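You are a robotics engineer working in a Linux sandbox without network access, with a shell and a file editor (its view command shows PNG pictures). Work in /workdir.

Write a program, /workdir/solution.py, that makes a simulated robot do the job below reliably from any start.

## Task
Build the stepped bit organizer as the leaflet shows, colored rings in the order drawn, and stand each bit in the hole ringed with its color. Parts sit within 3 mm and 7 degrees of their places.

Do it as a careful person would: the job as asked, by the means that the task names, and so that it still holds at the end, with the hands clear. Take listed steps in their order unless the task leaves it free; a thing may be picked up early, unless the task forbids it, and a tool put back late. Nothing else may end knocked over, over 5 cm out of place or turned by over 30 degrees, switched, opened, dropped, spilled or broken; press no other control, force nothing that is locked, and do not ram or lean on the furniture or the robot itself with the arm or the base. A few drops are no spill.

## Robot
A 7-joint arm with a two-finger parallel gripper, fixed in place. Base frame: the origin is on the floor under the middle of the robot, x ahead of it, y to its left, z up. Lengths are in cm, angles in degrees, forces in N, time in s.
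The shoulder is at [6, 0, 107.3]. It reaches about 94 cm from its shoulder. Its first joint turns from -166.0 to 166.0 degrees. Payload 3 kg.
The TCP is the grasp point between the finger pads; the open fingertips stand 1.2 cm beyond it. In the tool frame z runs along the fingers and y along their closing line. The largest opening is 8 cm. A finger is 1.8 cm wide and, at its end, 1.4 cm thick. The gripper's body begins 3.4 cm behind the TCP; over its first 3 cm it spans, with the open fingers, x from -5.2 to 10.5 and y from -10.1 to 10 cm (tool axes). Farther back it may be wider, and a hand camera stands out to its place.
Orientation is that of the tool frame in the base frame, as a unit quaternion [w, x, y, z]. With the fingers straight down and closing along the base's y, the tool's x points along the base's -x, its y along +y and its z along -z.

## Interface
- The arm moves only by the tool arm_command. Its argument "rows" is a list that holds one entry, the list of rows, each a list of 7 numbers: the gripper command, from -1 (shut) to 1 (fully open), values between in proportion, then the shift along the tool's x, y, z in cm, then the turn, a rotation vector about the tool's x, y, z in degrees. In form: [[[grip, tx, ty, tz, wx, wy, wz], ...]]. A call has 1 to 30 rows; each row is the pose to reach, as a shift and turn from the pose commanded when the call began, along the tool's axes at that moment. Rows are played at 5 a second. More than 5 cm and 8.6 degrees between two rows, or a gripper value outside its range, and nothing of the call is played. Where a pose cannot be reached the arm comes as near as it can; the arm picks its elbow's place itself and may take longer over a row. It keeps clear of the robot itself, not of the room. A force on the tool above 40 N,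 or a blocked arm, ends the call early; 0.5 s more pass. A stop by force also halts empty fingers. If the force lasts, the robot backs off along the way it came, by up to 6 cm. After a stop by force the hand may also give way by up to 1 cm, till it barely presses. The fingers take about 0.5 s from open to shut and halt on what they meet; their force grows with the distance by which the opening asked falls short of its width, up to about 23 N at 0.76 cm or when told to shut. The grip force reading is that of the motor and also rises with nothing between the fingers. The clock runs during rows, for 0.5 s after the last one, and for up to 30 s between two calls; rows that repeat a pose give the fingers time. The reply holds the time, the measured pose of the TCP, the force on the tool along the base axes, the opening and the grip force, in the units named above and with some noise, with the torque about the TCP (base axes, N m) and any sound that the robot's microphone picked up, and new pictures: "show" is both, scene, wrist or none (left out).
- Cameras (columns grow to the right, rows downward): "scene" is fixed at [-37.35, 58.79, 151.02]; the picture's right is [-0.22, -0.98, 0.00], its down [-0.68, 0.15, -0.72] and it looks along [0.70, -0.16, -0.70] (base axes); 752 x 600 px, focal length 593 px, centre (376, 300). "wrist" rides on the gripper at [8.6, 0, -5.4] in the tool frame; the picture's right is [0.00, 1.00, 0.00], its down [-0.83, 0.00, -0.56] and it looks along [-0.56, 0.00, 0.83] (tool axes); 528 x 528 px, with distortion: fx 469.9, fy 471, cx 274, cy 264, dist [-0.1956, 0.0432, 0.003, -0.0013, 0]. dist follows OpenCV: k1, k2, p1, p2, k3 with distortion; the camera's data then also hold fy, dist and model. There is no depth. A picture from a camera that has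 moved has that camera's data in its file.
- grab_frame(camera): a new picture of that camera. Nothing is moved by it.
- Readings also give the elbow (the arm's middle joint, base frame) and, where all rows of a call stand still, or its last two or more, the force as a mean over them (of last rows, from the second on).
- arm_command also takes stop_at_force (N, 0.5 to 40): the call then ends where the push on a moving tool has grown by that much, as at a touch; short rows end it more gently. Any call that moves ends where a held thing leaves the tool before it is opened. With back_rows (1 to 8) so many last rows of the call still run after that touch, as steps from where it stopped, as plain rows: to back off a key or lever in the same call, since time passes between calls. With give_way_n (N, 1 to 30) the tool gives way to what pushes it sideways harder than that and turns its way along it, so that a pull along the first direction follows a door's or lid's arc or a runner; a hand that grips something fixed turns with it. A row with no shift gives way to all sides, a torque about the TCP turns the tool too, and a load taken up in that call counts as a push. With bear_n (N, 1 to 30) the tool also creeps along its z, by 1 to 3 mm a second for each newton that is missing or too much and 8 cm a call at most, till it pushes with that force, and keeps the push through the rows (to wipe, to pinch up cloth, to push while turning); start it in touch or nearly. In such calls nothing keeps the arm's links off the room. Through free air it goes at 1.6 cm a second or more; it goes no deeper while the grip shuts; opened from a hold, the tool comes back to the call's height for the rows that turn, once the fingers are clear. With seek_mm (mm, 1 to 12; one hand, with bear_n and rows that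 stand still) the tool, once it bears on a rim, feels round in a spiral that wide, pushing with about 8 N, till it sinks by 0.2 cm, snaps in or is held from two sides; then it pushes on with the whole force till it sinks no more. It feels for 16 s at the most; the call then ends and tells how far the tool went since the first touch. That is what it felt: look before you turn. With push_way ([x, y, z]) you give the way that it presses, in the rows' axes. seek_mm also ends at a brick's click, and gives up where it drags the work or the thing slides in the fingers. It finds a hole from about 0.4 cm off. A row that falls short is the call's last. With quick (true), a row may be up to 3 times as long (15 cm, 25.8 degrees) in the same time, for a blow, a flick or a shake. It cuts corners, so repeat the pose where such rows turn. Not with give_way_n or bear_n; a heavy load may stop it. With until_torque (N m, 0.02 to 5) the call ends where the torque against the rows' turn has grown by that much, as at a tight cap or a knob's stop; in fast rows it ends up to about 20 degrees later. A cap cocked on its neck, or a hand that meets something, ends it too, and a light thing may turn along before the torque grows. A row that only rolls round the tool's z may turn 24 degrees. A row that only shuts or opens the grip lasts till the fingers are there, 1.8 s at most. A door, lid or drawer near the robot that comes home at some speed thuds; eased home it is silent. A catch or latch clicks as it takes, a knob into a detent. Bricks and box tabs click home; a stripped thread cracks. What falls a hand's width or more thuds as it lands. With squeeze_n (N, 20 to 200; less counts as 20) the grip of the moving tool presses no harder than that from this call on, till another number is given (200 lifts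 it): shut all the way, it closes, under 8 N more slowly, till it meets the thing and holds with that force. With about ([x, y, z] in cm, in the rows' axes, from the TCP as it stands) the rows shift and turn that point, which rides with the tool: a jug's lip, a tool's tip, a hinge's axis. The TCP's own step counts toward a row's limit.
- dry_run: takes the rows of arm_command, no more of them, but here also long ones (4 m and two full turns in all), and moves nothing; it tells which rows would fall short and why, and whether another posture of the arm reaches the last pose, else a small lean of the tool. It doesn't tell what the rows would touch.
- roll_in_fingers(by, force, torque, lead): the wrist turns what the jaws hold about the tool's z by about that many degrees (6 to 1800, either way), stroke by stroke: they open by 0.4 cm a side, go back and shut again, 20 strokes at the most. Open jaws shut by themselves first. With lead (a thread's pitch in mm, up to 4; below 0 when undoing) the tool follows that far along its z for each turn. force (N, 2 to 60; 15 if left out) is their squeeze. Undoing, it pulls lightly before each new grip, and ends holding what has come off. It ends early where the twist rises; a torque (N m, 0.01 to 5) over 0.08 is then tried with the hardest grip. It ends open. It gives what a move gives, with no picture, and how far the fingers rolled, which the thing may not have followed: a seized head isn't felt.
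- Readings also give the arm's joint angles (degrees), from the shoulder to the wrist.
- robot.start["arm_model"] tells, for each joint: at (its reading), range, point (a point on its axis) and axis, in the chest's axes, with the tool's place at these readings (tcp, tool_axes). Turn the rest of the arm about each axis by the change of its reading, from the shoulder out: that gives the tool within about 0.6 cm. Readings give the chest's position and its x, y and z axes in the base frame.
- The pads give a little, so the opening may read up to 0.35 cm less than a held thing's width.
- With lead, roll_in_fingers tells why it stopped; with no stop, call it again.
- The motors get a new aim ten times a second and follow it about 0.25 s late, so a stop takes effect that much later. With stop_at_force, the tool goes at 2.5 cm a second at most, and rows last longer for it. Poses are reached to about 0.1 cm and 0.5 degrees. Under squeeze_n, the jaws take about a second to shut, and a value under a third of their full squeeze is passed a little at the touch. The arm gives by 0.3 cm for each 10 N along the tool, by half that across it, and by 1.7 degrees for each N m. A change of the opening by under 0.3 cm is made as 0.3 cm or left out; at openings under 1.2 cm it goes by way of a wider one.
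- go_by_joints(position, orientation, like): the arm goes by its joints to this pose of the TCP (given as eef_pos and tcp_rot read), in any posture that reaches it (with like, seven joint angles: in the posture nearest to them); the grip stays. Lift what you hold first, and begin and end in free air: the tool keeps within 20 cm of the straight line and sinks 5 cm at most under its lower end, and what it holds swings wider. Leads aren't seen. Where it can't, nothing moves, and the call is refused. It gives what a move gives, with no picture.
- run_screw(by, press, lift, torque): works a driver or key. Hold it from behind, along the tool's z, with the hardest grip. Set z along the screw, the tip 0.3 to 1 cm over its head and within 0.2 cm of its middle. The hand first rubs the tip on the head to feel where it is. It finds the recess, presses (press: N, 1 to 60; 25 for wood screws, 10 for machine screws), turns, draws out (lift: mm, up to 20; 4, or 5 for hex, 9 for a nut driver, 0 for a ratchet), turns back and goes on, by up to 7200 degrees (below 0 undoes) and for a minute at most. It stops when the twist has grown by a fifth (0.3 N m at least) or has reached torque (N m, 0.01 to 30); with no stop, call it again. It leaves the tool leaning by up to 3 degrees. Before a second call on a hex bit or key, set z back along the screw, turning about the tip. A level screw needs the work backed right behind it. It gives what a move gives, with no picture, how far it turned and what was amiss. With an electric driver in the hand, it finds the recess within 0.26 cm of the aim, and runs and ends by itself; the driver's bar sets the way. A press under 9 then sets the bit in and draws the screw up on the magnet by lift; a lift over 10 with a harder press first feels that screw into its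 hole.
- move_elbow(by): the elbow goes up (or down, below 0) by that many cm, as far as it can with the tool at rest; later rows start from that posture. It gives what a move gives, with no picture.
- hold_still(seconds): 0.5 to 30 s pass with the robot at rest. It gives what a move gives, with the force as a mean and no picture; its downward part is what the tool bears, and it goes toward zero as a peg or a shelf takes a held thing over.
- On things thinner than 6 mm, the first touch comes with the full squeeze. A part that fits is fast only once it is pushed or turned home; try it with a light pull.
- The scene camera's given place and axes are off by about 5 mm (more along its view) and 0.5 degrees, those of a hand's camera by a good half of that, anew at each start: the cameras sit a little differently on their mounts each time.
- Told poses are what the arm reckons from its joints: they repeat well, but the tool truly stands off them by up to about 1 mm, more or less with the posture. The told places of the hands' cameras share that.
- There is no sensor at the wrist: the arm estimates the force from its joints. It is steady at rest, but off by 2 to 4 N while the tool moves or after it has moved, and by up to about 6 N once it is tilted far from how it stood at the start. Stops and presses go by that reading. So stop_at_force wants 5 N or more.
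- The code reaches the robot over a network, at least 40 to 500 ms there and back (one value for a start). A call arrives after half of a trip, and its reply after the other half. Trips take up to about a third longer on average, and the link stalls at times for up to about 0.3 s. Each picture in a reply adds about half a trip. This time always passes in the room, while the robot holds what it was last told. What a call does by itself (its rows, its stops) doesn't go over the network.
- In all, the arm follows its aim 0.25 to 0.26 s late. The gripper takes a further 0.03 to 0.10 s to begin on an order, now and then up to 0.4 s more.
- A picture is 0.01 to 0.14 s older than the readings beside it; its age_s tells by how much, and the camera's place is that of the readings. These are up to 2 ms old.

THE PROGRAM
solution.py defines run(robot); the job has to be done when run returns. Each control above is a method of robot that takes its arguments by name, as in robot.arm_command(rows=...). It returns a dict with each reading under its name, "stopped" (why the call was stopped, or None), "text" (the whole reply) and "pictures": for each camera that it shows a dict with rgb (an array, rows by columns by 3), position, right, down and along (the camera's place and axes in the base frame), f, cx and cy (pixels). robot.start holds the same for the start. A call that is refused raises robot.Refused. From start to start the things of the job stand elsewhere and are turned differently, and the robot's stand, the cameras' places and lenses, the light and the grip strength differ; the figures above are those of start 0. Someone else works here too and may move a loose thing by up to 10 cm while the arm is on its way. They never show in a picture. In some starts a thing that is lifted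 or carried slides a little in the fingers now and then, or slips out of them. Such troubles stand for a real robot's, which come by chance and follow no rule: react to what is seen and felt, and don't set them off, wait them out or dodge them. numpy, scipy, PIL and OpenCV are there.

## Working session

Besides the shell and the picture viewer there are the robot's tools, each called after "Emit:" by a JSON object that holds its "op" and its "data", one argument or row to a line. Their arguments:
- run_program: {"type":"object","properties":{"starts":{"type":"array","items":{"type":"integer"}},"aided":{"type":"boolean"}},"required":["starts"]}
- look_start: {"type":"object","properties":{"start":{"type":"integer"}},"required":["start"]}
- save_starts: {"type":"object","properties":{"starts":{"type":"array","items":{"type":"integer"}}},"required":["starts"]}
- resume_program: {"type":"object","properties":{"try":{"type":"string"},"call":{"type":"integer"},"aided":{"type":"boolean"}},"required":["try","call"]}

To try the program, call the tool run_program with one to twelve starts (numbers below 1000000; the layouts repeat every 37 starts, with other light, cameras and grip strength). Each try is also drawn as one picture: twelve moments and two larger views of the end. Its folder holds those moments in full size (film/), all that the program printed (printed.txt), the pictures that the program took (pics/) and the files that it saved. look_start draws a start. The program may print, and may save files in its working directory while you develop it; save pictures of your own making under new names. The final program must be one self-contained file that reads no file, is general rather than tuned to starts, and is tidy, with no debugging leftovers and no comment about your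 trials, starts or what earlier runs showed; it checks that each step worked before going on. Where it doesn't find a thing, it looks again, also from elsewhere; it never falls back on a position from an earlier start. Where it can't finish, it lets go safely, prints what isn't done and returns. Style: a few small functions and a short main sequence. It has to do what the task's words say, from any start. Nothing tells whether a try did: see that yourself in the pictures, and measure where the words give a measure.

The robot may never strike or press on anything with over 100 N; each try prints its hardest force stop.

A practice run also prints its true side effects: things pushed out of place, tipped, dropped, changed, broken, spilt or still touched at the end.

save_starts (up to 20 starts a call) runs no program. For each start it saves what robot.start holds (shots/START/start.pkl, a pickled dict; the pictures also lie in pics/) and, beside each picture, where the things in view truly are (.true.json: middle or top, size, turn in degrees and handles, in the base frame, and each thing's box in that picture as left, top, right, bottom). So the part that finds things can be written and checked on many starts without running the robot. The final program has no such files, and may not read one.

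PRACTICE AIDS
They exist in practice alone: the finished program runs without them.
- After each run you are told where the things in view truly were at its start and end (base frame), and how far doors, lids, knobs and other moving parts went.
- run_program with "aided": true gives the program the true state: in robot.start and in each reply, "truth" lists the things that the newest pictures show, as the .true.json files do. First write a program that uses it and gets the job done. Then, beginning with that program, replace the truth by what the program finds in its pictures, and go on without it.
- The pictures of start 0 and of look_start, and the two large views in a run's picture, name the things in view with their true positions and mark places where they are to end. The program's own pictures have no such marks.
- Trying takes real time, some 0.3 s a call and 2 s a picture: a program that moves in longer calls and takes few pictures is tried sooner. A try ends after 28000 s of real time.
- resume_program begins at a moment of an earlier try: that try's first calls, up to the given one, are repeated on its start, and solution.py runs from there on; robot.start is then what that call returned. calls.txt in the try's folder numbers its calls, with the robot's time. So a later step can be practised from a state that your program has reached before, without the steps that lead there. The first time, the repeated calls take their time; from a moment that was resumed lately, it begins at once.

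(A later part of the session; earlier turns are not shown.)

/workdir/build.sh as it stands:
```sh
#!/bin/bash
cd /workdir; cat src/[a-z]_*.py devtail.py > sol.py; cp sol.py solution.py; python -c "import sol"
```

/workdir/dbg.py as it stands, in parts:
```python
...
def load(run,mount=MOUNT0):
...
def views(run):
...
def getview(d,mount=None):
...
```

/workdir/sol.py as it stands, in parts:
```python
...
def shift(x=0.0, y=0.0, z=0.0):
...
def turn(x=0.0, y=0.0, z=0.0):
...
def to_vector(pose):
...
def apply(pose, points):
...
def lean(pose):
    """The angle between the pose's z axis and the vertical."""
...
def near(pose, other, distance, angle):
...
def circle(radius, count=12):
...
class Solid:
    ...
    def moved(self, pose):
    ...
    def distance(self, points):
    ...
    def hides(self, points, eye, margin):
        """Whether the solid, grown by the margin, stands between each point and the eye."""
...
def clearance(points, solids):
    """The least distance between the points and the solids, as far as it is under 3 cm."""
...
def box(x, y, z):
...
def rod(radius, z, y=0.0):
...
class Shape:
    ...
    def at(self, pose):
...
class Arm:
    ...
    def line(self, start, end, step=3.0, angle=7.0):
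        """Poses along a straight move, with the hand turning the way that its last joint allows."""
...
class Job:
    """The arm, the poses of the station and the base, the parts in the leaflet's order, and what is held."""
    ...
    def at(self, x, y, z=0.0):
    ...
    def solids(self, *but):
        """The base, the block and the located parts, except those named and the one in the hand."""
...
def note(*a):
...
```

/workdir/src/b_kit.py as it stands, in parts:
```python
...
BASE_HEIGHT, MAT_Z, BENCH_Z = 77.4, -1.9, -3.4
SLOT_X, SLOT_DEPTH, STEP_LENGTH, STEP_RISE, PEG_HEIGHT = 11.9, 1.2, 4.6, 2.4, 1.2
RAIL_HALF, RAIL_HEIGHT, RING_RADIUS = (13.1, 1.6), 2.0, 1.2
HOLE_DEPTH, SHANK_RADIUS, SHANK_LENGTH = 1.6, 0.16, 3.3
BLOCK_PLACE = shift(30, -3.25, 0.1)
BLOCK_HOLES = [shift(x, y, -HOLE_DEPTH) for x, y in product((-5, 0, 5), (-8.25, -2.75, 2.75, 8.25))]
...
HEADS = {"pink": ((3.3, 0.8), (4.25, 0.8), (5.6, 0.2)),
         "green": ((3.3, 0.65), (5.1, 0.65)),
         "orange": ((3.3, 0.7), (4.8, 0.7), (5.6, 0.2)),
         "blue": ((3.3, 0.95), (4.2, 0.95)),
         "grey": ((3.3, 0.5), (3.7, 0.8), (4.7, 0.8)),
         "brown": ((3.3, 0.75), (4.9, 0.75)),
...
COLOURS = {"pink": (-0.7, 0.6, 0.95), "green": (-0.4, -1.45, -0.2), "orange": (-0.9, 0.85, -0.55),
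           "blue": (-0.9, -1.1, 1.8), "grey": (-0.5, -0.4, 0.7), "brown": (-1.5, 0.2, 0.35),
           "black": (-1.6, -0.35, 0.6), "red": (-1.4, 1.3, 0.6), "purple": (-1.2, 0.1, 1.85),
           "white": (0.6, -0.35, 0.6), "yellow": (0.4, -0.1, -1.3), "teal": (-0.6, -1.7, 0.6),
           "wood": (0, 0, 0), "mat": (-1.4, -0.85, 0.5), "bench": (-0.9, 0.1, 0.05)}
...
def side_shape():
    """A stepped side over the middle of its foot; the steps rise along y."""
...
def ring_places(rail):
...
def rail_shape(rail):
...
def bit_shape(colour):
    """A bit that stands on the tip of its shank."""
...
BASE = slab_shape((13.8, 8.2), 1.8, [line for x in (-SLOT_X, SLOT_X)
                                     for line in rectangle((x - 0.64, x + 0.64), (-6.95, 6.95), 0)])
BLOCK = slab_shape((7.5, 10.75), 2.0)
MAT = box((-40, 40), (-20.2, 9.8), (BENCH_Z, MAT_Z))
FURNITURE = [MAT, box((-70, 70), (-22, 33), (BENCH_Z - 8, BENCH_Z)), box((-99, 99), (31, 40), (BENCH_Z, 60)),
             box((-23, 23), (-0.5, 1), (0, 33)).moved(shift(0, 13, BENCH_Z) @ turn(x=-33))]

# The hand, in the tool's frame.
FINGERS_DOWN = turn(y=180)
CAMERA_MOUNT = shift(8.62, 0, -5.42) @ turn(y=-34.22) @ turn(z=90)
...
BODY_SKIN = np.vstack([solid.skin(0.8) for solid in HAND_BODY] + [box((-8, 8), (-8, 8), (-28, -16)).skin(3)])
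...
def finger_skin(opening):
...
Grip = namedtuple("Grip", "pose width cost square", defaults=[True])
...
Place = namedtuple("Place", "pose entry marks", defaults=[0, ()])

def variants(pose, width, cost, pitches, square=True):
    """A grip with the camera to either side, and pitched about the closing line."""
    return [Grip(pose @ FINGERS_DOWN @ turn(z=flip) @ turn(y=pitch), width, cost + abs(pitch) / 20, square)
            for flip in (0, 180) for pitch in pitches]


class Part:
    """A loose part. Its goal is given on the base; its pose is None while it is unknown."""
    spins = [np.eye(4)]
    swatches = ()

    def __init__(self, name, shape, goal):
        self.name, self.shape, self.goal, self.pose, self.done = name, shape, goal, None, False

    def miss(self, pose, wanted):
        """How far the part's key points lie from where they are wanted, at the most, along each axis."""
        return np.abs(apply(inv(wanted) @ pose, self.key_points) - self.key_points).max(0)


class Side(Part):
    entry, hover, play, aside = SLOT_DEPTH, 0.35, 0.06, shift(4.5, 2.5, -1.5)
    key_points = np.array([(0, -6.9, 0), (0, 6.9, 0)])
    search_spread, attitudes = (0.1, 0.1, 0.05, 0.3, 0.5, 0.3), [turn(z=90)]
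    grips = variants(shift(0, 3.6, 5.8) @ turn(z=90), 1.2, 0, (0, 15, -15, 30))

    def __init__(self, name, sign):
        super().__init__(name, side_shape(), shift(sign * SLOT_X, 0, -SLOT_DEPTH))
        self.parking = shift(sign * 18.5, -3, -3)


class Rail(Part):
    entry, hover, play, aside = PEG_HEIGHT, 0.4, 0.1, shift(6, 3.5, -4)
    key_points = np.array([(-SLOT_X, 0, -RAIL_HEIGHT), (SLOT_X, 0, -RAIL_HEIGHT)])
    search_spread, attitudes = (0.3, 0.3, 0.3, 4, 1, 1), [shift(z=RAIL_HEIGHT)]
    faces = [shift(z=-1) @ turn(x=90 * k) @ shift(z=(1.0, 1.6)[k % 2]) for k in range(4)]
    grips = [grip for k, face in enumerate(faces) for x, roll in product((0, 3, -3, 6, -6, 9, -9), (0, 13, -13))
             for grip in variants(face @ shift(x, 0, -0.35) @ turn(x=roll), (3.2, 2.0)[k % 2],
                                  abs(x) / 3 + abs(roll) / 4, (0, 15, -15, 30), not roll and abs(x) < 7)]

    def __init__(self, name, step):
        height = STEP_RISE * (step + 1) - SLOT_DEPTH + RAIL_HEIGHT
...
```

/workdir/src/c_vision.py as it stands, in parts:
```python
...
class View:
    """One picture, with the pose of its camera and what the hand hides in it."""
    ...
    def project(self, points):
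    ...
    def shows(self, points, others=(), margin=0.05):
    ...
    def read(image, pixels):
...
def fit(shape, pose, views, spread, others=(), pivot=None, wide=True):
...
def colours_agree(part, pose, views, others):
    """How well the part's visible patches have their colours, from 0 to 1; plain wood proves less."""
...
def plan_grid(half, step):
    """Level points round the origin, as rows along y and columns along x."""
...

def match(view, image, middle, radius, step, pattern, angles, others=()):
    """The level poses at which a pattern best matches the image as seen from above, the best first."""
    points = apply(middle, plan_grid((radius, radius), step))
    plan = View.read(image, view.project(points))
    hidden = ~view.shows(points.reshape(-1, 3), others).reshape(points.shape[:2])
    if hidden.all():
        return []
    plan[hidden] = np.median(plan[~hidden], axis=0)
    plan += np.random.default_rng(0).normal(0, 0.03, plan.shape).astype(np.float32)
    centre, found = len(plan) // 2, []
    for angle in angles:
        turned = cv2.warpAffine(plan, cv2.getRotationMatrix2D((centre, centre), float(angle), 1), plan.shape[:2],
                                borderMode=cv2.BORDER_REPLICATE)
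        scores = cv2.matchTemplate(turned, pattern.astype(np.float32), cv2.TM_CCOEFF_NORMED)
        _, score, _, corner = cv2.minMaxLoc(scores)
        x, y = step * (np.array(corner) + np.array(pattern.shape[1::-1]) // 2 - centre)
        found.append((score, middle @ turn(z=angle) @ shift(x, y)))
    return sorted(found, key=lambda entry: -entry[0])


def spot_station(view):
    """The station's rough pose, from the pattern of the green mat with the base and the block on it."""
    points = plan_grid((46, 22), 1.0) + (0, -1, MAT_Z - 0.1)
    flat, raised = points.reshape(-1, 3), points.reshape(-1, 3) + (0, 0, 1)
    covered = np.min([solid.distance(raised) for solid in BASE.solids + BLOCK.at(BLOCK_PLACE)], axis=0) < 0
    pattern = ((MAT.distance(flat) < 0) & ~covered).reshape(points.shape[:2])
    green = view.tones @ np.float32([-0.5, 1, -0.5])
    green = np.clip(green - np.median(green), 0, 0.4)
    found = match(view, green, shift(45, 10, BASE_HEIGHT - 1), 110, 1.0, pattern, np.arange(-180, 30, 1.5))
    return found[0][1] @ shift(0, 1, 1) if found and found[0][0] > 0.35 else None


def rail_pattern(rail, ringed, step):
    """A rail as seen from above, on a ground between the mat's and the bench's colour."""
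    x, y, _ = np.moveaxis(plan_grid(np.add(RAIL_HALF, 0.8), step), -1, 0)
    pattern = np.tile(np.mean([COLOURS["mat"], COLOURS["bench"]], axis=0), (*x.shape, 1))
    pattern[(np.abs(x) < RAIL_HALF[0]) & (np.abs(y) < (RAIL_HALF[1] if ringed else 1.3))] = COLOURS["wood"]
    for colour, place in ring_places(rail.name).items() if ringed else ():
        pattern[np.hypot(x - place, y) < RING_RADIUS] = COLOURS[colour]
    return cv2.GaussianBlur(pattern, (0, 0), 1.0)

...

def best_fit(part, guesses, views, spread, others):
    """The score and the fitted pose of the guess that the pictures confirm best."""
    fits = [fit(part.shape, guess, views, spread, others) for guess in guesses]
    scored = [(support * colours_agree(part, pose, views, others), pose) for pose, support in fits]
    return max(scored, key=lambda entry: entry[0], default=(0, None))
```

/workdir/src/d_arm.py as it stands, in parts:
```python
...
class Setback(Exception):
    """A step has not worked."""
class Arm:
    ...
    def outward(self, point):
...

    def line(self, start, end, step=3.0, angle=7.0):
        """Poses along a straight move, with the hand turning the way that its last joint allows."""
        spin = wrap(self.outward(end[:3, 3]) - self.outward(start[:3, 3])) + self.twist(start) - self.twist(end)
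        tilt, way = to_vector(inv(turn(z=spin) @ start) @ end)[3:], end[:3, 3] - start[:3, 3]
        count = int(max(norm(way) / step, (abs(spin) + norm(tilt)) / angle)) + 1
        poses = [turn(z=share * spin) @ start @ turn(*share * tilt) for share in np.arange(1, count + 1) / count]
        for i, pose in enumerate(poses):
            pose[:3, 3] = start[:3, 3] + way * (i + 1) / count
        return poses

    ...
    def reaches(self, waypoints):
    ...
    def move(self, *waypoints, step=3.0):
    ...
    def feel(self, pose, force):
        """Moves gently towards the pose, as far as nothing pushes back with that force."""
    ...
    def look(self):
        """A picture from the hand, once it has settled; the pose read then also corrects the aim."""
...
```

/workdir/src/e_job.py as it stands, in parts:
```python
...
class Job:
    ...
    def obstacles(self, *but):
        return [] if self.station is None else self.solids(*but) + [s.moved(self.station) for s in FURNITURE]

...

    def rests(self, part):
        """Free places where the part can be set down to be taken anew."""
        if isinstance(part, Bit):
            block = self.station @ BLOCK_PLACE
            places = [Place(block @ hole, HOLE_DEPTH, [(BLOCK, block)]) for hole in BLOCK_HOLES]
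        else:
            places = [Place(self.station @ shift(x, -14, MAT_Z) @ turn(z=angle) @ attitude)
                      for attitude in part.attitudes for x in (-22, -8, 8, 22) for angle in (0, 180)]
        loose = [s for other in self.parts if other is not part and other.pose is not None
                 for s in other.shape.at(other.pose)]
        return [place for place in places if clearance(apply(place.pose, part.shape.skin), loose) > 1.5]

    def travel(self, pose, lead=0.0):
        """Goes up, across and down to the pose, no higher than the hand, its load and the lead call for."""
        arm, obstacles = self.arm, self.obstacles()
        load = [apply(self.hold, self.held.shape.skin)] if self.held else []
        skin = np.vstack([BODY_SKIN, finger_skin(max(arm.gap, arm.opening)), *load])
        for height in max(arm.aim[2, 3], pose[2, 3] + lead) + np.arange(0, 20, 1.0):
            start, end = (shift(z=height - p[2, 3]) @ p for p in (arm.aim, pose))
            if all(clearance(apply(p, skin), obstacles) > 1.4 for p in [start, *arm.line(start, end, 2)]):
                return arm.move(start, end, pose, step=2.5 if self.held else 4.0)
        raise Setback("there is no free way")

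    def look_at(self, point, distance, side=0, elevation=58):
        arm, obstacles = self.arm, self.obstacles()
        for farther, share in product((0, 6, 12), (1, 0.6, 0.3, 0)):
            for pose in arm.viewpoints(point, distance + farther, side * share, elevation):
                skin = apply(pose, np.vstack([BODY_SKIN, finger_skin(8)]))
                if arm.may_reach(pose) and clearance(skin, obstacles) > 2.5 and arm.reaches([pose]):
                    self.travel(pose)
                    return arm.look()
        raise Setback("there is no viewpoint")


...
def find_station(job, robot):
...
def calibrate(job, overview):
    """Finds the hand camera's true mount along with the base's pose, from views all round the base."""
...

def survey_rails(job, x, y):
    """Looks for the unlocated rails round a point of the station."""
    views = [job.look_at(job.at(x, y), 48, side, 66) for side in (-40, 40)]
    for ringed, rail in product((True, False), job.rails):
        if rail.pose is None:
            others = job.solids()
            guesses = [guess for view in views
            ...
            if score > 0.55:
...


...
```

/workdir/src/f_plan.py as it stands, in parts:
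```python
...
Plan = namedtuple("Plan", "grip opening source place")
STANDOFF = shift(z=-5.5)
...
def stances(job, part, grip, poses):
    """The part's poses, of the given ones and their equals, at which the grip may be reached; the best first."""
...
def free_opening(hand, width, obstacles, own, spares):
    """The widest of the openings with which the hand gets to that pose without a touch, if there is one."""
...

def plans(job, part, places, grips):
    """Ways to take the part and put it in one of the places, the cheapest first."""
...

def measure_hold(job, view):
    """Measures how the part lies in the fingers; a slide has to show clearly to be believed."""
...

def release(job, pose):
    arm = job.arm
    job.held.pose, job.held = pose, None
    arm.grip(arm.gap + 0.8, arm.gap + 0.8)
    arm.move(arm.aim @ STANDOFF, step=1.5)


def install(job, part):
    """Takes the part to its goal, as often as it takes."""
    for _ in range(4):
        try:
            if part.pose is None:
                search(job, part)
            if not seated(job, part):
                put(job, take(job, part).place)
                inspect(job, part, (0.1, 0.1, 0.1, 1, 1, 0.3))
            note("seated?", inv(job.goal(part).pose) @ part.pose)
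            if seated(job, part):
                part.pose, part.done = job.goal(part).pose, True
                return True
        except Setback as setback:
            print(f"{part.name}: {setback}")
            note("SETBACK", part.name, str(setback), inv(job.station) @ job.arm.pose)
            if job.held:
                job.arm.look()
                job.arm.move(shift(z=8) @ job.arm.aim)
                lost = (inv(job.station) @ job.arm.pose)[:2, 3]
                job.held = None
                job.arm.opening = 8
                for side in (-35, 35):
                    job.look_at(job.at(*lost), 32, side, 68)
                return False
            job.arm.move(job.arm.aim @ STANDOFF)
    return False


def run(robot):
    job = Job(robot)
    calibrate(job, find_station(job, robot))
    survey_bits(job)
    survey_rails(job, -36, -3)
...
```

```bash
cd /workdir; cp -r src tmp/src_v1; python - <<'E'
import re
def sub(path, old, new, count=1):
    s=open(path).read()
    assert old in s, (path, old[:60])
    open(path,'w').write(s.replace(old,new,count))
def cut(path, start, end, new):
    s=open(path).read(); i=s.index(start); j=s.index(end,i) if end else len(s)
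    open(path,'w').write(s[:i]+new+s[j:])

# ---- kit
cut('src/b_kit.py','def variants(',None,'''def variants(pose, width, cost, pitches, square=True):
    """A grip with the camera to either side, and pitched about the closing line."""
    return [Grip(pose @ FINGERS_DOWN @ turn(z=flip) @ turn(y=pitch), width, cost + abs(pitch) / 20, square)
            for flip in (0, 180) for pitch in pitches]


class Part:
    """A loose part with its goal on the base. While its pose is None, `lost` tells where to look first.

    entry, hover, play: how far it sinks into its place, how high it waits over it and how far it may be off
    aside: where the hand stands to see the place beside the held part
    lies, attitudes: how it may be found lying, and how it may be set down to be taken anew
    """
    colour, spins, rings, swatches = "wood", [np.eye(4)], (), ()

    def __init__(self, name, shape, goal):
        self.name, self.shape, self.goal = name, shape, goal
        self.pose, self.lost, self.done = None, None, False

    def lose(self, pose):
        self.pose, self.lost, self.done = None, pose, False

    def miss(self, pose, wanted):
        """How far the part's key points lie from where they are wanted, at the most, along each axis."""
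        return np.abs(apply(inv(wanted) @ pose, self.key_points) - self.key_points).max(0)

    def grounded(self, attitude):
        """The pose in that attitude that stands on the origin."""
        points = apply(attitude, self.shape.skin)
        return shift(*-(points.min(0) + points.max(0))[:2] / 2, -points[:, 2].min()) @ attitude


class Side(Part):
    entry, hover, play, aside = SLOT_DEPTH, 0.35, 0.06, shift(4.5, 2.5, -1.5)
    key_points, spread = np.array([(0, -6.9, 0), (0, 6.9, 0)]), (0.1, 0.1, 0.05, 0.3, 0.5, 0.3)
    lies, attitudes = [turn(y=angle) @ turn(z=0) for angle in (0, 90, -90)], [turn(z=90)]
    grips = variants(shift(0, 3.6, 5.8) @ turn(z=90), 1.2, 0, (0, 15, -15, 30))
    grips += [grip for sign, angle in product((-1, 1), (40, 50, 60))
              for grip in variants(shift(sign * 1.05, 4.6, 6.3) @ turn(y=sign * angle), STEP_LENGTH, 4, [0], False)]

    def __init__(self, name, sign):
        super().__init__(name, side_shape(), shift(sign * SLOT_X, 0, -SLOT_DEPTH))
        self.parking = shift(sign * 18.5, -3, -3)


class Rail(Part):
    entry, hover, play, aside = PEG_HEIGHT, 0.4, 0.1, shift(6, 3.5, -4)
    key_points, spread = np.array([(x, 0, -RAIL_HEIGHT) for x in (-SLOT_X, SLOT_X)]), (0.3, 0.3, 0.3, 4, 1, 1)
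    lies = [turn(x=angle) for angle in (0, 28, -28, 90, -90, 180)]
    attitudes = [turn(x=angle) for angle in (0, 46, -46)]
    faces = [shift(z=-1) @ turn(x=90 * k) @ shift(z=(1.0, 1.6)[k % 2]) for k in range(4)]
    grips = [grip for x in (0, 3, -3, 6, -6) for grip in variants(shift(x, 0, -0.35), 3.2, abs(x) / 3, (0, 15, -15, 30))]
    grips += [grip for k, face in enumerate(faces) for x, roll in product((0, 4, -4, 8, -8), (0, 12, -12, 22, -22))
              for grip in variants(face @ shift(x, 0, 0.1) @ turn(x=roll), (3.2, 2.0)[k % 2] + abs(roll) / 45,
                                   abs(x) / 3 + abs(roll) / 4, (0, 15, -15, 30), False)]

    def __init__(self, name, step):
        height = STEP_RISE * (step + 1) - SLOT_DEPTH + RAIL_HEIGHT
        super().__init__(name, rail_shape(name), shift(0, STEP_LENGTH * (step - 1), height))
        self.rings = [(colour, rod(RING_RADIUS, (0, 0.01)).moved(shift(x))) for colour, x in ring_places(name).items()]
        beside = np.vstack([circle(0.3, 6) + (x, 0, 0) for x in (-1.7, 1.7)])
        self.swatches = [("wood" if k else colour, *(apply(face @ shift(x), p) for p in (circle(0.75), beside)))
                         for k, face in enumerate(self.faces) for colour, x in ring_places(name).items()]


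class Bit(Part):
    entry, hover, play, aside = HOLE_DEPTH, 0.85, 0.15, None
    key_points, spread = np.zeros((1, 3)), (0.08, 0.08, 0.04, 1.5, 1.5, 0.01)
    lies, spins = [turn(y=83)], [turn(z=angle) for angle in range(0, 360, 15)]

    def __init__(self, colour, rail):
        self.colour, self.rail, self.hole = colour, rail, shift(ring_places(rail.name)[colour], 0, -HOLE_DEPTH)
        super().__init__(colour + " bit", bit_shape(colour), rail.goal @ self.hole)
        width = 2 * max(radius for _, radius in HEADS[colour])
        self.grips = [Grip(shift(z=3.85) @ FINGERS_DOWN @ turn(y=pitch) @ shift(z=-0.35), width, abs(pitch) / 10)
                      for pitch in (0, -8, -15, 12, 20, 28, 36)]
''')
sub('src/b_kit.py',' @ turn(z=0) for angle in (0, 90, -90)]',' for angle in (0, 90, -90)]')

# ---- vision
cut('src/c_vision.py','def match(','def best_fit(','''def match(view, image, middle, radius, step, pattern, angles, others=()):
    """The level poses at which pattern(pose) matches the image as seen from above, the best first."""
    points = apply(middle, plan_grid((radius, radius), step))
    plan = View.read(image, view.project(points))
    hidden = ~view.shows(points.reshape(-1, 3), others).reshape(points.shape[:2])
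    if hidden.all():
        return []
    plan[hidden] = np.median(plan[~hidden], axis=0)
    plan += np.random.default_rng(0).normal(0, 0.03, plan.shape).astype(np.float32)
    centre, found = len(plan) // 2, []
    for angle in angles:
        turned = cv2.warpAffine(plan, cv2.getRotationMatrix2D((centre, centre), float(angle), 1), plan.shape[:2],
                                borderMode=cv2.BORDER_REPLICATE)
        template = pattern(middle @ turn(z=angle)).astype(np.float32)
        scores = cv2.matchTemplate(turned, template, cv2.TM_CCOEFF_NORMED)
        for _ in range(3):
            _, score, _, corner = cv2.minMaxLoc(scores)
            x, y = step * (np.array(corner) + np.array(template.shape[1::-1]) // 2 - centre)
            found.append((score, middle @ turn(z=angle) @ shift(x, y)))
            cv2.circle(scores, corner, min(template.shape[:2]) // 2, 0, -1)
    return [pose for score, pose in sorted(found, key=lambda entry: -entry[0]) if score > 0.33]


def spot_station(view):
    """The station's rough pose, from the pattern of the green mat with the base and the block on it."""
    points = plan_grid((46, 22), 1.0) + (0, -1, MAT_Z - 0.1)
    flat, raised = points.reshape(-1, 3), points.reshape(-1, 3) + (0, 0, 1)
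    covered = np.min([solid.distance(raised) for solid in BASE.solids + BLOCK.at(BLOCK_PLACE)], axis=0) < 0
    pattern = ((MAT.distance(flat) < 0) & ~covered).reshape(points.shape[:2])
    green = view.tones @ np.float32([-0.5, 1, -0.5])
    green = np.clip(green - np.median(green), 0, 0.4)
    found = match(view, green, shift(45, 10, BASE_HEIGHT - 1), 110, 1.0, lambda _: pattern, np.arange(-180, 30, 1.5))
    return found[0] @ shift(0, 1, 1) if found else None


def spot_part(part, attitude, view, ground, others, count):
    """Rough poses of the part, lying in that attitude somewhere round the given pose of the ground."""
    resting = part.grounded(attitude)
    size = np.ptp(apply(resting, part.shape.skin), axis=0)
    step, resting = 0.12 + max(size) / 150, shift(z=-size[2] / 2) @ resting
    points = plan_grid(size[:2] / 2 + 0.5 + size[2] / 3, step)

    def pattern(pose):
        eye = apply(inv(pose @ resting), view.pose[:3, 3])
        behind = apply(inv(resting), points.reshape(-1, 3)) * 2 - eye
        colours = np.tile(np.mean([COLOURS["mat"], COLOURS["bench"]], axis=0), (len(behind), 1))
        for colour, solid in [(part.colour, s) for s in part.shape.solids] + list(part.rings) * int(eye[2] > 0):
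            colours[solid.hides(behind, eye, 0)] = COLOURS[colour]
        return cv2.GaussianBlur(colours.reshape(points.shape), (0, 0), 1.0)

    kept = []
    for pose in match(view, view.colours, ground @ shift(z=size[2] / 2), 120 * step, step, pattern,
                      np.arange(0, 360, 75 / max(size)), others):
        if len(kept) < count and not any(near(pose, other, 2.5, 15) for other in kept):
            kept.append(pose)
    return [pose @ resting for pose in kept]


''')
E
cat > t_search.py <<'E'
from dbg import *
class FR:
    def __init__(s,i): s.start=pickle.load(open(f'/workdir/shots/{i}/start.pkl','rb'))
    def dry_run(s,rows): return {}
def state(run,k,i=0):
    j=Job(FR(i)); L=views(run); d=L[k]; j.station=j.base=d['station']
    for p in j.parts: p.pose=d['poses'][p.name]
    return j,L
if __name__=='__main__':
  for run,i in (('runs/013_start5',5),('runs/013_start2',2),('runs/013_start16',16)):
    j,L=state(run,7,i); V=[getview(L[k]) for k in (7,8)]
    for p in j.rails+j.sides[:1]:
        p.pose=None
        for a in p.lies:
            t=time.time(); o=j.solids()
            g=[x for v in V for x in spot_part(p,a,v,j.station@shift(-36,-3,MAT_Z-0.5),o,2)]; t1=time.time()
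            s,pose=best_fit(p,g,V,(0.5,0.5,0.6,6,2,1.5),o)
            print(p.name,to_vector(a)[3:],len(g),round(s,2),None if pose is None else to_vector(inv(j.station)@pose).round(1),round(t1-t,1),round(time.time()-t1,1))
            if s>0.72: p.pose=pose; break
E
./build.sh; python t_search.py
```

```text
five hole rail [0. 0. 0.] 4 0.78 [-30.5  -3.    0.2   0.   -0.   90. ] 2.2 1.0
four hole rail [0. 0. 0.] 4 0.88 [-42.3   2.1  -0.8  23.2 -23.  -87.5] 2.1 0.7
three hole rail [0. 0. 0.] 4 0.8 [-24.2  -3.    0.2   3.5   3.6  90. ] 2.0 0.6
left side [0. 0. 0.] 4 0.32 [ -24.9   -8.7   -2.9   -0.3   12.1 -176.8] 1.5 0.2
left side [ 0. 90.  0.] 4 0.19 [-50.  -16.8  -2.6  69.1  70.8 -68.6] 1.5 0.2
left side [ -0. -90.  -0.] 4 0.21 [-45.4 -16.8  -2.1  70.  -69.   70.5] 1.5 0.2
five hole rail [0. 0. 0.] 4 0.79 [-30.6  -3.    0.1   0.3  -0.1  90. ] 2.2 1.0
four hole rail [0. 0. 0.] 4 0.77 [-45.7  -0.3  -0.5   1.5  -4.6 -43.5] 2.1 0.7
three hole rail [0. 0. 0.] 4 0.77 [-24.3  -3.    0.2   4.    3.7  90. ] 2.1 0.7
left side [0. 0. 0.] 4 0.26 [-24.7  -8.8  -1.7   5.7  -0.3  -6.1] 1.6 0.2
left side [ 0. 90.  0.] 4 0.15 [-48.3 -17.3  -2.1  51.8  79.7 -52.4] 1.6 0.2
left side [ -0. -90.  -0.] 4 0.21 [-41.1 -16.8  -1.8  70.6 -68.4  70.3] 1.6 0.3
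five hole rail [0. 0. 0.] 4 0.8 [-29.   -2.4   0.1  -0.2   0.2 -90.6] 2.3 1.1
four hole rail [0. 0. 0.] 4 0.83 [-38.5   3.1   0.1   3.9   2.9  74.4] 2.2 0.8
three hole rail [0. 0. 0.] 4 0.73 [-24.2  -3.    0.1   1.2   1.2  90. ] 2.2 0.7
left side [0. 0. 0.] 4 0.85 [-18.5  -3.   -3.   -0.1   0.2  -0. ] 1.6 0.2
```

```bash
cd /workdir; cat > ed.py <<'E'
def sub(path, old, new, count=1):
    s=open(path).read()
    assert old in s, (path, old[:60])
    open(path,'w').write(s.replace(old,new,count))
def cut(path, start, end, new):
    s=open(path).read(); i=s.index(start); j=s.index(end,i) if end else len(s)
    open(path,'w').write(s[:i]+new+s[j:])
E
python - <<'E'
from ed import *
sub('src/d_arm.py','''    def line(self, start''','''    def raised(self, pose, height):
        """The pose at that height at least, drawn in towards the shoulder as far as the reach demands."""
        inward = turn(z=self.outward(pose[:3, 3]))[:3, 0] * -0.5
        poses = (shift(*k * inward[:2], max(height - pose[2, 3], 0)) @ pose for k in range(20))
        return next(filter(self.may_reach, poses), shift(z=max(height - pose[2, 3], 0)) @ pose)

    def line(self, start''')
cut('src/e_job.py','    def rests(','    def look_at(','''    def rests(self, part):
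        """Free places where the part can be set down to be taken anew, in groups from the best to the worst."""
        loose = [s for other in self.parts if other is not part and other.pose is not None
                 for s in other.shape.at(other.pose)]
        block = self.station @ BLOCK_PLACE
        groups = [[Place(self.station @ shift(x, -14, MAT_Z) @ turn(z=angle) @ part.grounded(attitude))
                   for x in (-22, -8, 8, 22) for angle in (0, 180)] for attitude in part.attitudes]
        if isinstance(part, Bit):
            groups = [[Place(block @ hole, HOLE_DEPTH, [(BLOCK, block)]) for hole in BLOCK_HOLES]]
        return [[place for place in group if clearance(apply(place.pose, part.shape.skin), loose) > 1.5]
                for group in groups]

    def travel(self, pose, lead=0.0):
        """Goes up, across and down to the pose, no higher than the hand, its load and the lead call for."""
        arm, obstacles = self.arm, self.obstacles() + [HEADROOM.moved(self.station)]
        load = [apply(self.hold, self.held.shape.skin)] if self.held else []
        skin = np.vstack([BODY_SKIN, finger_skin(max(arm.gap, arm.opening)), *load])
        for height in min(arm.aim[2, 3], pose[2, 3] + lead) + np.arange(0, 40, 1.0):
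            start, end = arm.raised(arm.aim, height), arm.raised(pose, max(height, pose[2, 3] + lead))
            if all(clearance(apply(p, skin), obstacles) > 1.4 for p in [start, *arm.line(start, end, 2)]):
                return arm.move(start, end, pose, step=2.5 if self.held else 4.0)
        raise Setback("there is no free way")

''')
sub('src/b_kit.py','''
# The hand, in the tool's frame.''','''HEADROOM = box((-70, 70), (-22, 33), (BENCH_Z, 0.3))

# The hand, in the tool's frame.''')
sub('src/e_job.py','''        return [] if self.station is None else self.solids(*but) + [s.moved(self.station) for s in FURNITURE]''','''        return self.solids(*but) + [solid.moved(self.station) for solid in FURNITURE]''')
cut('src/e_job.py','def survey_rails(',None,'''def sockets(job, part):
    """The poses in which the part stands in one of the holes or slots that take it."""
    if isinstance(part, Bit):
        return ([job.station @ BLOCK_PLACE @ hole for hole in BLOCK_HOLES]
                + [job.goal(bit).pose for bit in job.bits if bit.rail.done and not bit.done])
    parking = [job.station @ part.parking] if isinstance(part, Side) else []
    return [job.base @ part.goal, *parking]


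def guesses(job, part, views, point):
    """Groups of rough poses of the part round the point, the likelier ones first."""
    others = job.solids()
    yield [pose for pose in sockets(job, part) if norm(pose[:2, 3] - point[:2]) < 8]
    for attitude in part.lies:
        yield [guess for view in views for level in part.levels
               for guess in spot_part(part, attitude, view, shift(*point[:2], BASE_HEIGHT + level), others)]


def locate(job, part, views, point):
    """Gives the part the pose that the views confirm best, if there is one in which it rests on something."""
    others, obstacles, best = job.solids(), job.obstacles(), 0.55
    for group in guesses(job, part, views, point):
        for guess in group:
            score, pose = confirm(part, guess, views, part.wide_spread, others)
            socketed = any(near(pose, socket, 2, 20) for socket in sockets(job, part))
            if score > best and (socketed or abs(clearance(apply(pose, part.shape.skin), obstacles)) < 0.6):
                best, found = score, pose
        if best > 0.72:
            break
    if best > 0.55:
        part.pose = found
    note("locate", part.name, best, None if part.pose is None else inv(job.station) @ part.pose)


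def search(job, part):
    """Looks where the part was last seen, then all over the bench; other lost parts are noted on the way."""
    points = [job.at(x, y, MAT_Z) for x, y in ((-36, -3), (-12, -6), (12, -6), (34, -3), (-52, 8), (52, 0))]
    if part.lost is not None:
        last = np.r_[part.lost[:2, 3], points[0][2]]
        points = [last] + sorted(points, key=lambda point: norm(point - last))
    for point in points:
        views = [job.look_at(point, part.sight, side, 64) for side in (-40, 40)]
        for other in [part] + [rail for rail in job.rails if isinstance(part, Rail) and rail is not part]:
            if other.pose is None:
                locate(job, other, views, point)
        if part.pose is not None:
            return
    raise Setback("it is not found")


def inspect(job, part, spread):
    """Measures the part anew from where the hand is; it counts as lost if it is not about where it was."""
    score, pose = confirm(part, part.pose, [job.arm.look()], spread, job.solids(part) + [MAT.moved(job.station)])
    note("inspect", part.name, score, inv(part.pose) @ pose)
    if score < 0.45:
        part.lose(part.pose)
        raise Setback("it is not where it was")
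    part.pose = pose


def seated(job, part):
    goal = job.goal(part).pose
    return part.miss(part.pose, goal).max() < 0.3 and lean(inv(goal) @ part.pose) < 6
''')
cut('src/c_vision.py','def best_fit(',None,'''def confirm(part, guess, views, spread, others):
    """How well the pictures confirm the part at about the guessed pose, from 0 to 1, and its fitted pose."""
    pose, support = fit(part.shape, guess, views, spread, others, guess @ shift(*part.shape.skin.mean(0)))
    return support * colours_agree(part, pose, views, others), pose
''')
sub('src/c_vision.py','view, ground, others, count):','view, ground, others):')
sub('src/c_vision.py','len(kept) < count and','len(kept) < 2 and')
sub('src/b_kit.py','''(0.1, 0.1, 0.05, 0.3, 0.5, 0.3)
''','''(0.1, 0.1, 0.05, 0.3, 0.5, 0.3)
    sight, levels, wide_spread = 40, [MAT_Z], (0.6, 0.6, 0.6, 4, 4, 4)
''')
sub('src/b_kit.py','''(0.3, 0.3, 0.3, 4, 1, 1)
''','''(0.3, 0.3, 0.3, 4, 1, 1)
    sight, levels, wide_spread = 48, [MAT_Z - 0.5], (0.5, 0.5, 0.6, 6, 2, 1.5)
''')
sub('src/b_kit.py','''(0.08, 0.08, 0.04, 1.5, 1.5, 0.01)
''','''(0.08, 0.08, 0.04, 1.5, 1.5, 0.01)
    sight, levels, wide_spread = 28, [MAT_Z, 0], (0.3, 0.3, 0.3, 8, 8, 0.01)
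''')

cut('src/f_plan.py','def plans(','def measure_hold(','''def berths(job, part, grip, places):
    """The places in which the part can be put with that grip, each in the part's best spin first."""
    obstacles = job.obstacles(part)
    for _, k, pose in stances(job, part, grip, [place.pose for place in places]):
        if free_opening(pose @ grip.pose, grip.width, obstacles, part.shape.at(pose), [0.7]):
            yield places[k]._replace(pose=pose)


def plans(job, part, places, grips):
    """Ways to take the part and put it in one of the places, the cheapest first."""
    obstacles, ranked = job.obstacles(part), []
    for grip in grips:
        sources = stances(job, part, grip, [part.pose])
        if sources and (targets := stances(job, part, grip, [place.pose for place in places])):
            ranked.append((grip.cost + sources[0][0] + targets[0][0], grip, sources))
    for spares in ((1.4, 0.8), (0.4, 0.2)):
        for _, grip, sources in sorted(ranked, key=lambda entry: entry[0]):
            for _, _, pose in sources:
                if opening := free_opening(pose @ grip.pose, grip.width, obstacles, part.shape.at(pose), spares):
                    yield from (Plan(grip, opening, pose, place) for place in islice(berths(job, part, grip, places), 1))
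                    break


def choose_plan(job, part):
    """Straight to the part's goal if that can be done, else to a rest where it gets a better grip."""
    options = [([job.goal(part)], [grip for grip in part.grips if grip.square])]
    for places, grips in options + [(rests, part.grips) for rests in job.rests(part)]:
        for plan in islice(plans(job, part, places, grips), 10):
            pick, put = plan.source @ plan.grip.pose, plan.place.pose @ plan.grip.pose
            if job.arm.reaches([pick @ STANDOFF, pick, shift(z=4) @ pick, shift(z=4) @ put, put]):
                return plan
    raise Setback("no grip reaches it")


def choose_place(job, groups):
    """The first of the places that can be reached with the part as it lies in the fingers now."""
    grip = Grip(inv(job.hold), job.arm.gap, 0)
    for places in groups:
        for place in islice(berths(job, job.held, grip, places), 6):
            if job.arm.reaches([shift(z=4) @ place.pose @ grip.pose, place.pose @ grip.pose]):
                return place
    raise Setback("it cannot be put anywhere as it is held")


# --------------------------------------------------------------------------------------- handling

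def take(job, part):
    """Goes over the part, measures it from there, grips it and lifts it. Tells where it is to go."""
    arm = job.arm
    plan = choose_plan(job, part)
    for _ in range(3):
        standoff, arm.opening = plan.source @ plan.grip.pose @ STANDOFF, plan.opening
        job.travel(standoff)
        inspect(job, part, part.spread)
        plan = choose_plan(job, part)
        if near(plan.source @ plan.grip.pose @ STANDOFF, standoff, 1.2, 6):
            break
    else:
        raise Setback("it is not seen the same way twice")
    pick = plan.source @ plan.grip.pose
    note("take", part.name, inv(job.station) @ pick, plan.opening, plan.grip.cost, inv(job.station) @ plan.place.pose)
    arm.opening = plan.opening
    arm.move(pick @ shift(z=-3.2), step=1.0)
    arm.feel(pick, 10)
    part.lose(part.pose)
    if not near(arm.pose, pick, 0.3, 2):
        raise Setback("the fingers met something")
    arm.grip(min(plan.grip.width + 0.1, plan.opening - 0.3), 0, 0)
    job.held, job.hold = part, inv(plan.grip.pose)
    arm.move(shift(z=3.2) @ arm.aim, step=0.8)
    measure_hold(job, arm.look())
    if near(job.hold @ plan.grip.pose, np.eye(4), 0.3, 3):
        return plan.place
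    return choose_place(job, [[plan.place], *job.rests(part)])


''')
cut('src/f_plan.py','def release(',None,'''def release(job, pose):
    arm = job.arm
    job.held.pose, job.held = pose, None
    arm.grip(arm.gap + 0.8, arm.gap + 0.8)
    arm.move(arm.aim @ STANDOFF, step=1.5)


def lay_down(job):
    """Lowers the held part onto the free front of the mat, just as it hangs, and lets go."""
    arm, part = job.arm, job.held
    low = apply(arm.aim @ job.hold, part.shape.skin)[:, 2].min()
    job.travel(shift(*job.at(0, -15, MAT_Z + 4) - (*arm.aim[:2, 3], low)) @ arm.aim)
    arm.feel(shift(z=-7) @ arm.aim, 6)
    release(job, None)
    part.lose(arm.aim)


def free_hand(job):
    """Backs the hand off after a setback; what it still holds is set down."""
    arm, part = job.arm, job.held
    arm.look()
    if part and arm.gap > 0.6:
        try:
            arm.move(shift(z=2) @ arm.aim, step=0.8)
            put(job, choose_place(job, job.rests(part)))
        except Setback as setback:
            note("SETBACK in free_hand", str(setback))
            if job.held:
                lay_down(job) if arm.gap > 0.6 else free_hand(job)
        return
    if part:
        job.held = None
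        part.lose(arm.pose @ job.hold)
    if arm.aim[2, 3] < BASE_HEIGHT + 15:
        arm.move(arm.aim @ STANDOFF, step=1.5)


# -------------------------------------------------------------------------------------- the job

def install(job, part):
    """Takes the part to its goal, and checks that it sits there."""
    if part.pose is None:
        search(job, part)
    if not seated(job, part):
        put(job, take(job, part))
        inspect(job, part, (0.1, 0.1, 0.1, 1, 1, 0.3))
    note("seated?", inv(job.goal(part).pose) @ part.pose)
    if seated(job, part):
        part.pose, part.done = job.goal(part).pose, True


def attempt(job, step, *arguments):
    """Runs a step; after a setback it frees the hand and tells that the step has failed."""
    try:
        step(job, *arguments)
        return True
    except (Setback, job.arm.robot.Refused) as setback:
        name = " ".join([step.__name__] + [part.name for part in arguments])
        print(f"{name}: {setback}")
        note("SETBACK", name, str(setback), inv(job.station) @ job.arm.pose)
        if step is not free_hand and job.station is not None:
            attempt(job, free_hand) or attempt(job, free_hand)
        return False


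def run(robot):
    job = Job(robot)
    calibrate(job, find_station(job, robot))
    attempt(job, survey_bits)
    attempt(job, search, job.rails[0])
    for part in job.parts:
        for _ in range(5):
            if not part.done:
                attempt(job, install, part)
        if not part.done and not isinstance(part, Bit):
            break
    print("not done:", [part.name for part in job.parts if not part.done])
    job.arm.opening = 8
    job.look_at(job.at(0, 0, 5), 36)
''')
sub('src/b_kit.py','colour, spins, rings, swatches = "wood", [np.eye(4)], (), ()','colour, spins, attitudes, rings, swatches = "wood", [np.eye(4)], (), (), ()')
E
./build.sh; cat > t_plan.py <<'E'
from t_search import *
j,L=state('runs/013_start5',26,5); r=j.rails[1]
t=time.time(); p=choose_plan(j,r); print(to_vector(p.grip.pose),p.opening,to_vector(inv(j.station)@p.place.pose),time.time()-t)
for roll in (90,-90,180):
  for yaw in (0,45,90,200):
    r.pose=j.station@shift(-33,-3,MAT_Z)@turn(z=yaw)@r.grounded(turn(x=roll)); j.rails[2].pose=None; 
    t=time.time()
    try: p=choose_plan(j,r); print(roll,yaw,to_vector(p.grip.pose),p.opening,to_vector(inv(j.station)@p.place.pose),time.time()-t)
    except Setback as e: print(roll,yaw,e,time.time()-t)
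E
python t_plan.py
```

```text
[  4.    0.    0.1 168.    0.    0. ] 4.866666666666667 [  8.  -14.    0.1   0.    0.  180. ] 0.20413565635681152
90 0 [ 0.   1.7 -1.  90.   0.  -0. ] 3.4 [  8.    -13.281   0.64    0.     70.332 165.691] 1.051354169845581
90 45 [   0.       1.7     -1.      -0.     127.279 -127.279] 3.4 [-22.    -13.281   0.64    0.     70.332 165.691] 1.887760877609253
90 90 [   0.       1.7     -1.      -0.     127.279 -127.279] 3.4 [-22.    -13.281   0.64    0.     70.332 165.691] 1.8488717079162598
90 200 [ 0.   1.7 -1.  90.   0.  -0. ] 3.4 [  8.    -13.281   0.64    0.     70.332 165.691] 1.6121110916137695
-90 0 [  0.   -1.7  -1.  -90.   -0.   -0. ] 3.4 [-22.    -13.281   0.64  -46.     -0.     -0.   ] 0.8256232738494873
-90 45 [  0.     -1.7    -1.      0.    127.279 127.279] 3.4 [  8.    -13.281   0.64  -46.     -0.     -0.   ] 1.1753878593444824
-90 90 [  0.     -1.7    -1.      0.    127.279 127.279] 3.4 [  8.    -13.281   0.64  -46.     -0.     -0.   ] 1.240941047668457
-90 200 [  0.   -1.7  -1.  -90.   -0.   -0. ] 3.4 [-22.    -13.281   0.64  -46.     -0.     -0.   ] 2.0096566677093506
180 0 no grip reaches it 0.15256619453430176
180 45 no grip reaches it 0.2583279609680176
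180 90 no grip reaches it 0.2860221862792969
180 200 no grip reaches it 0.24103641510009766
```

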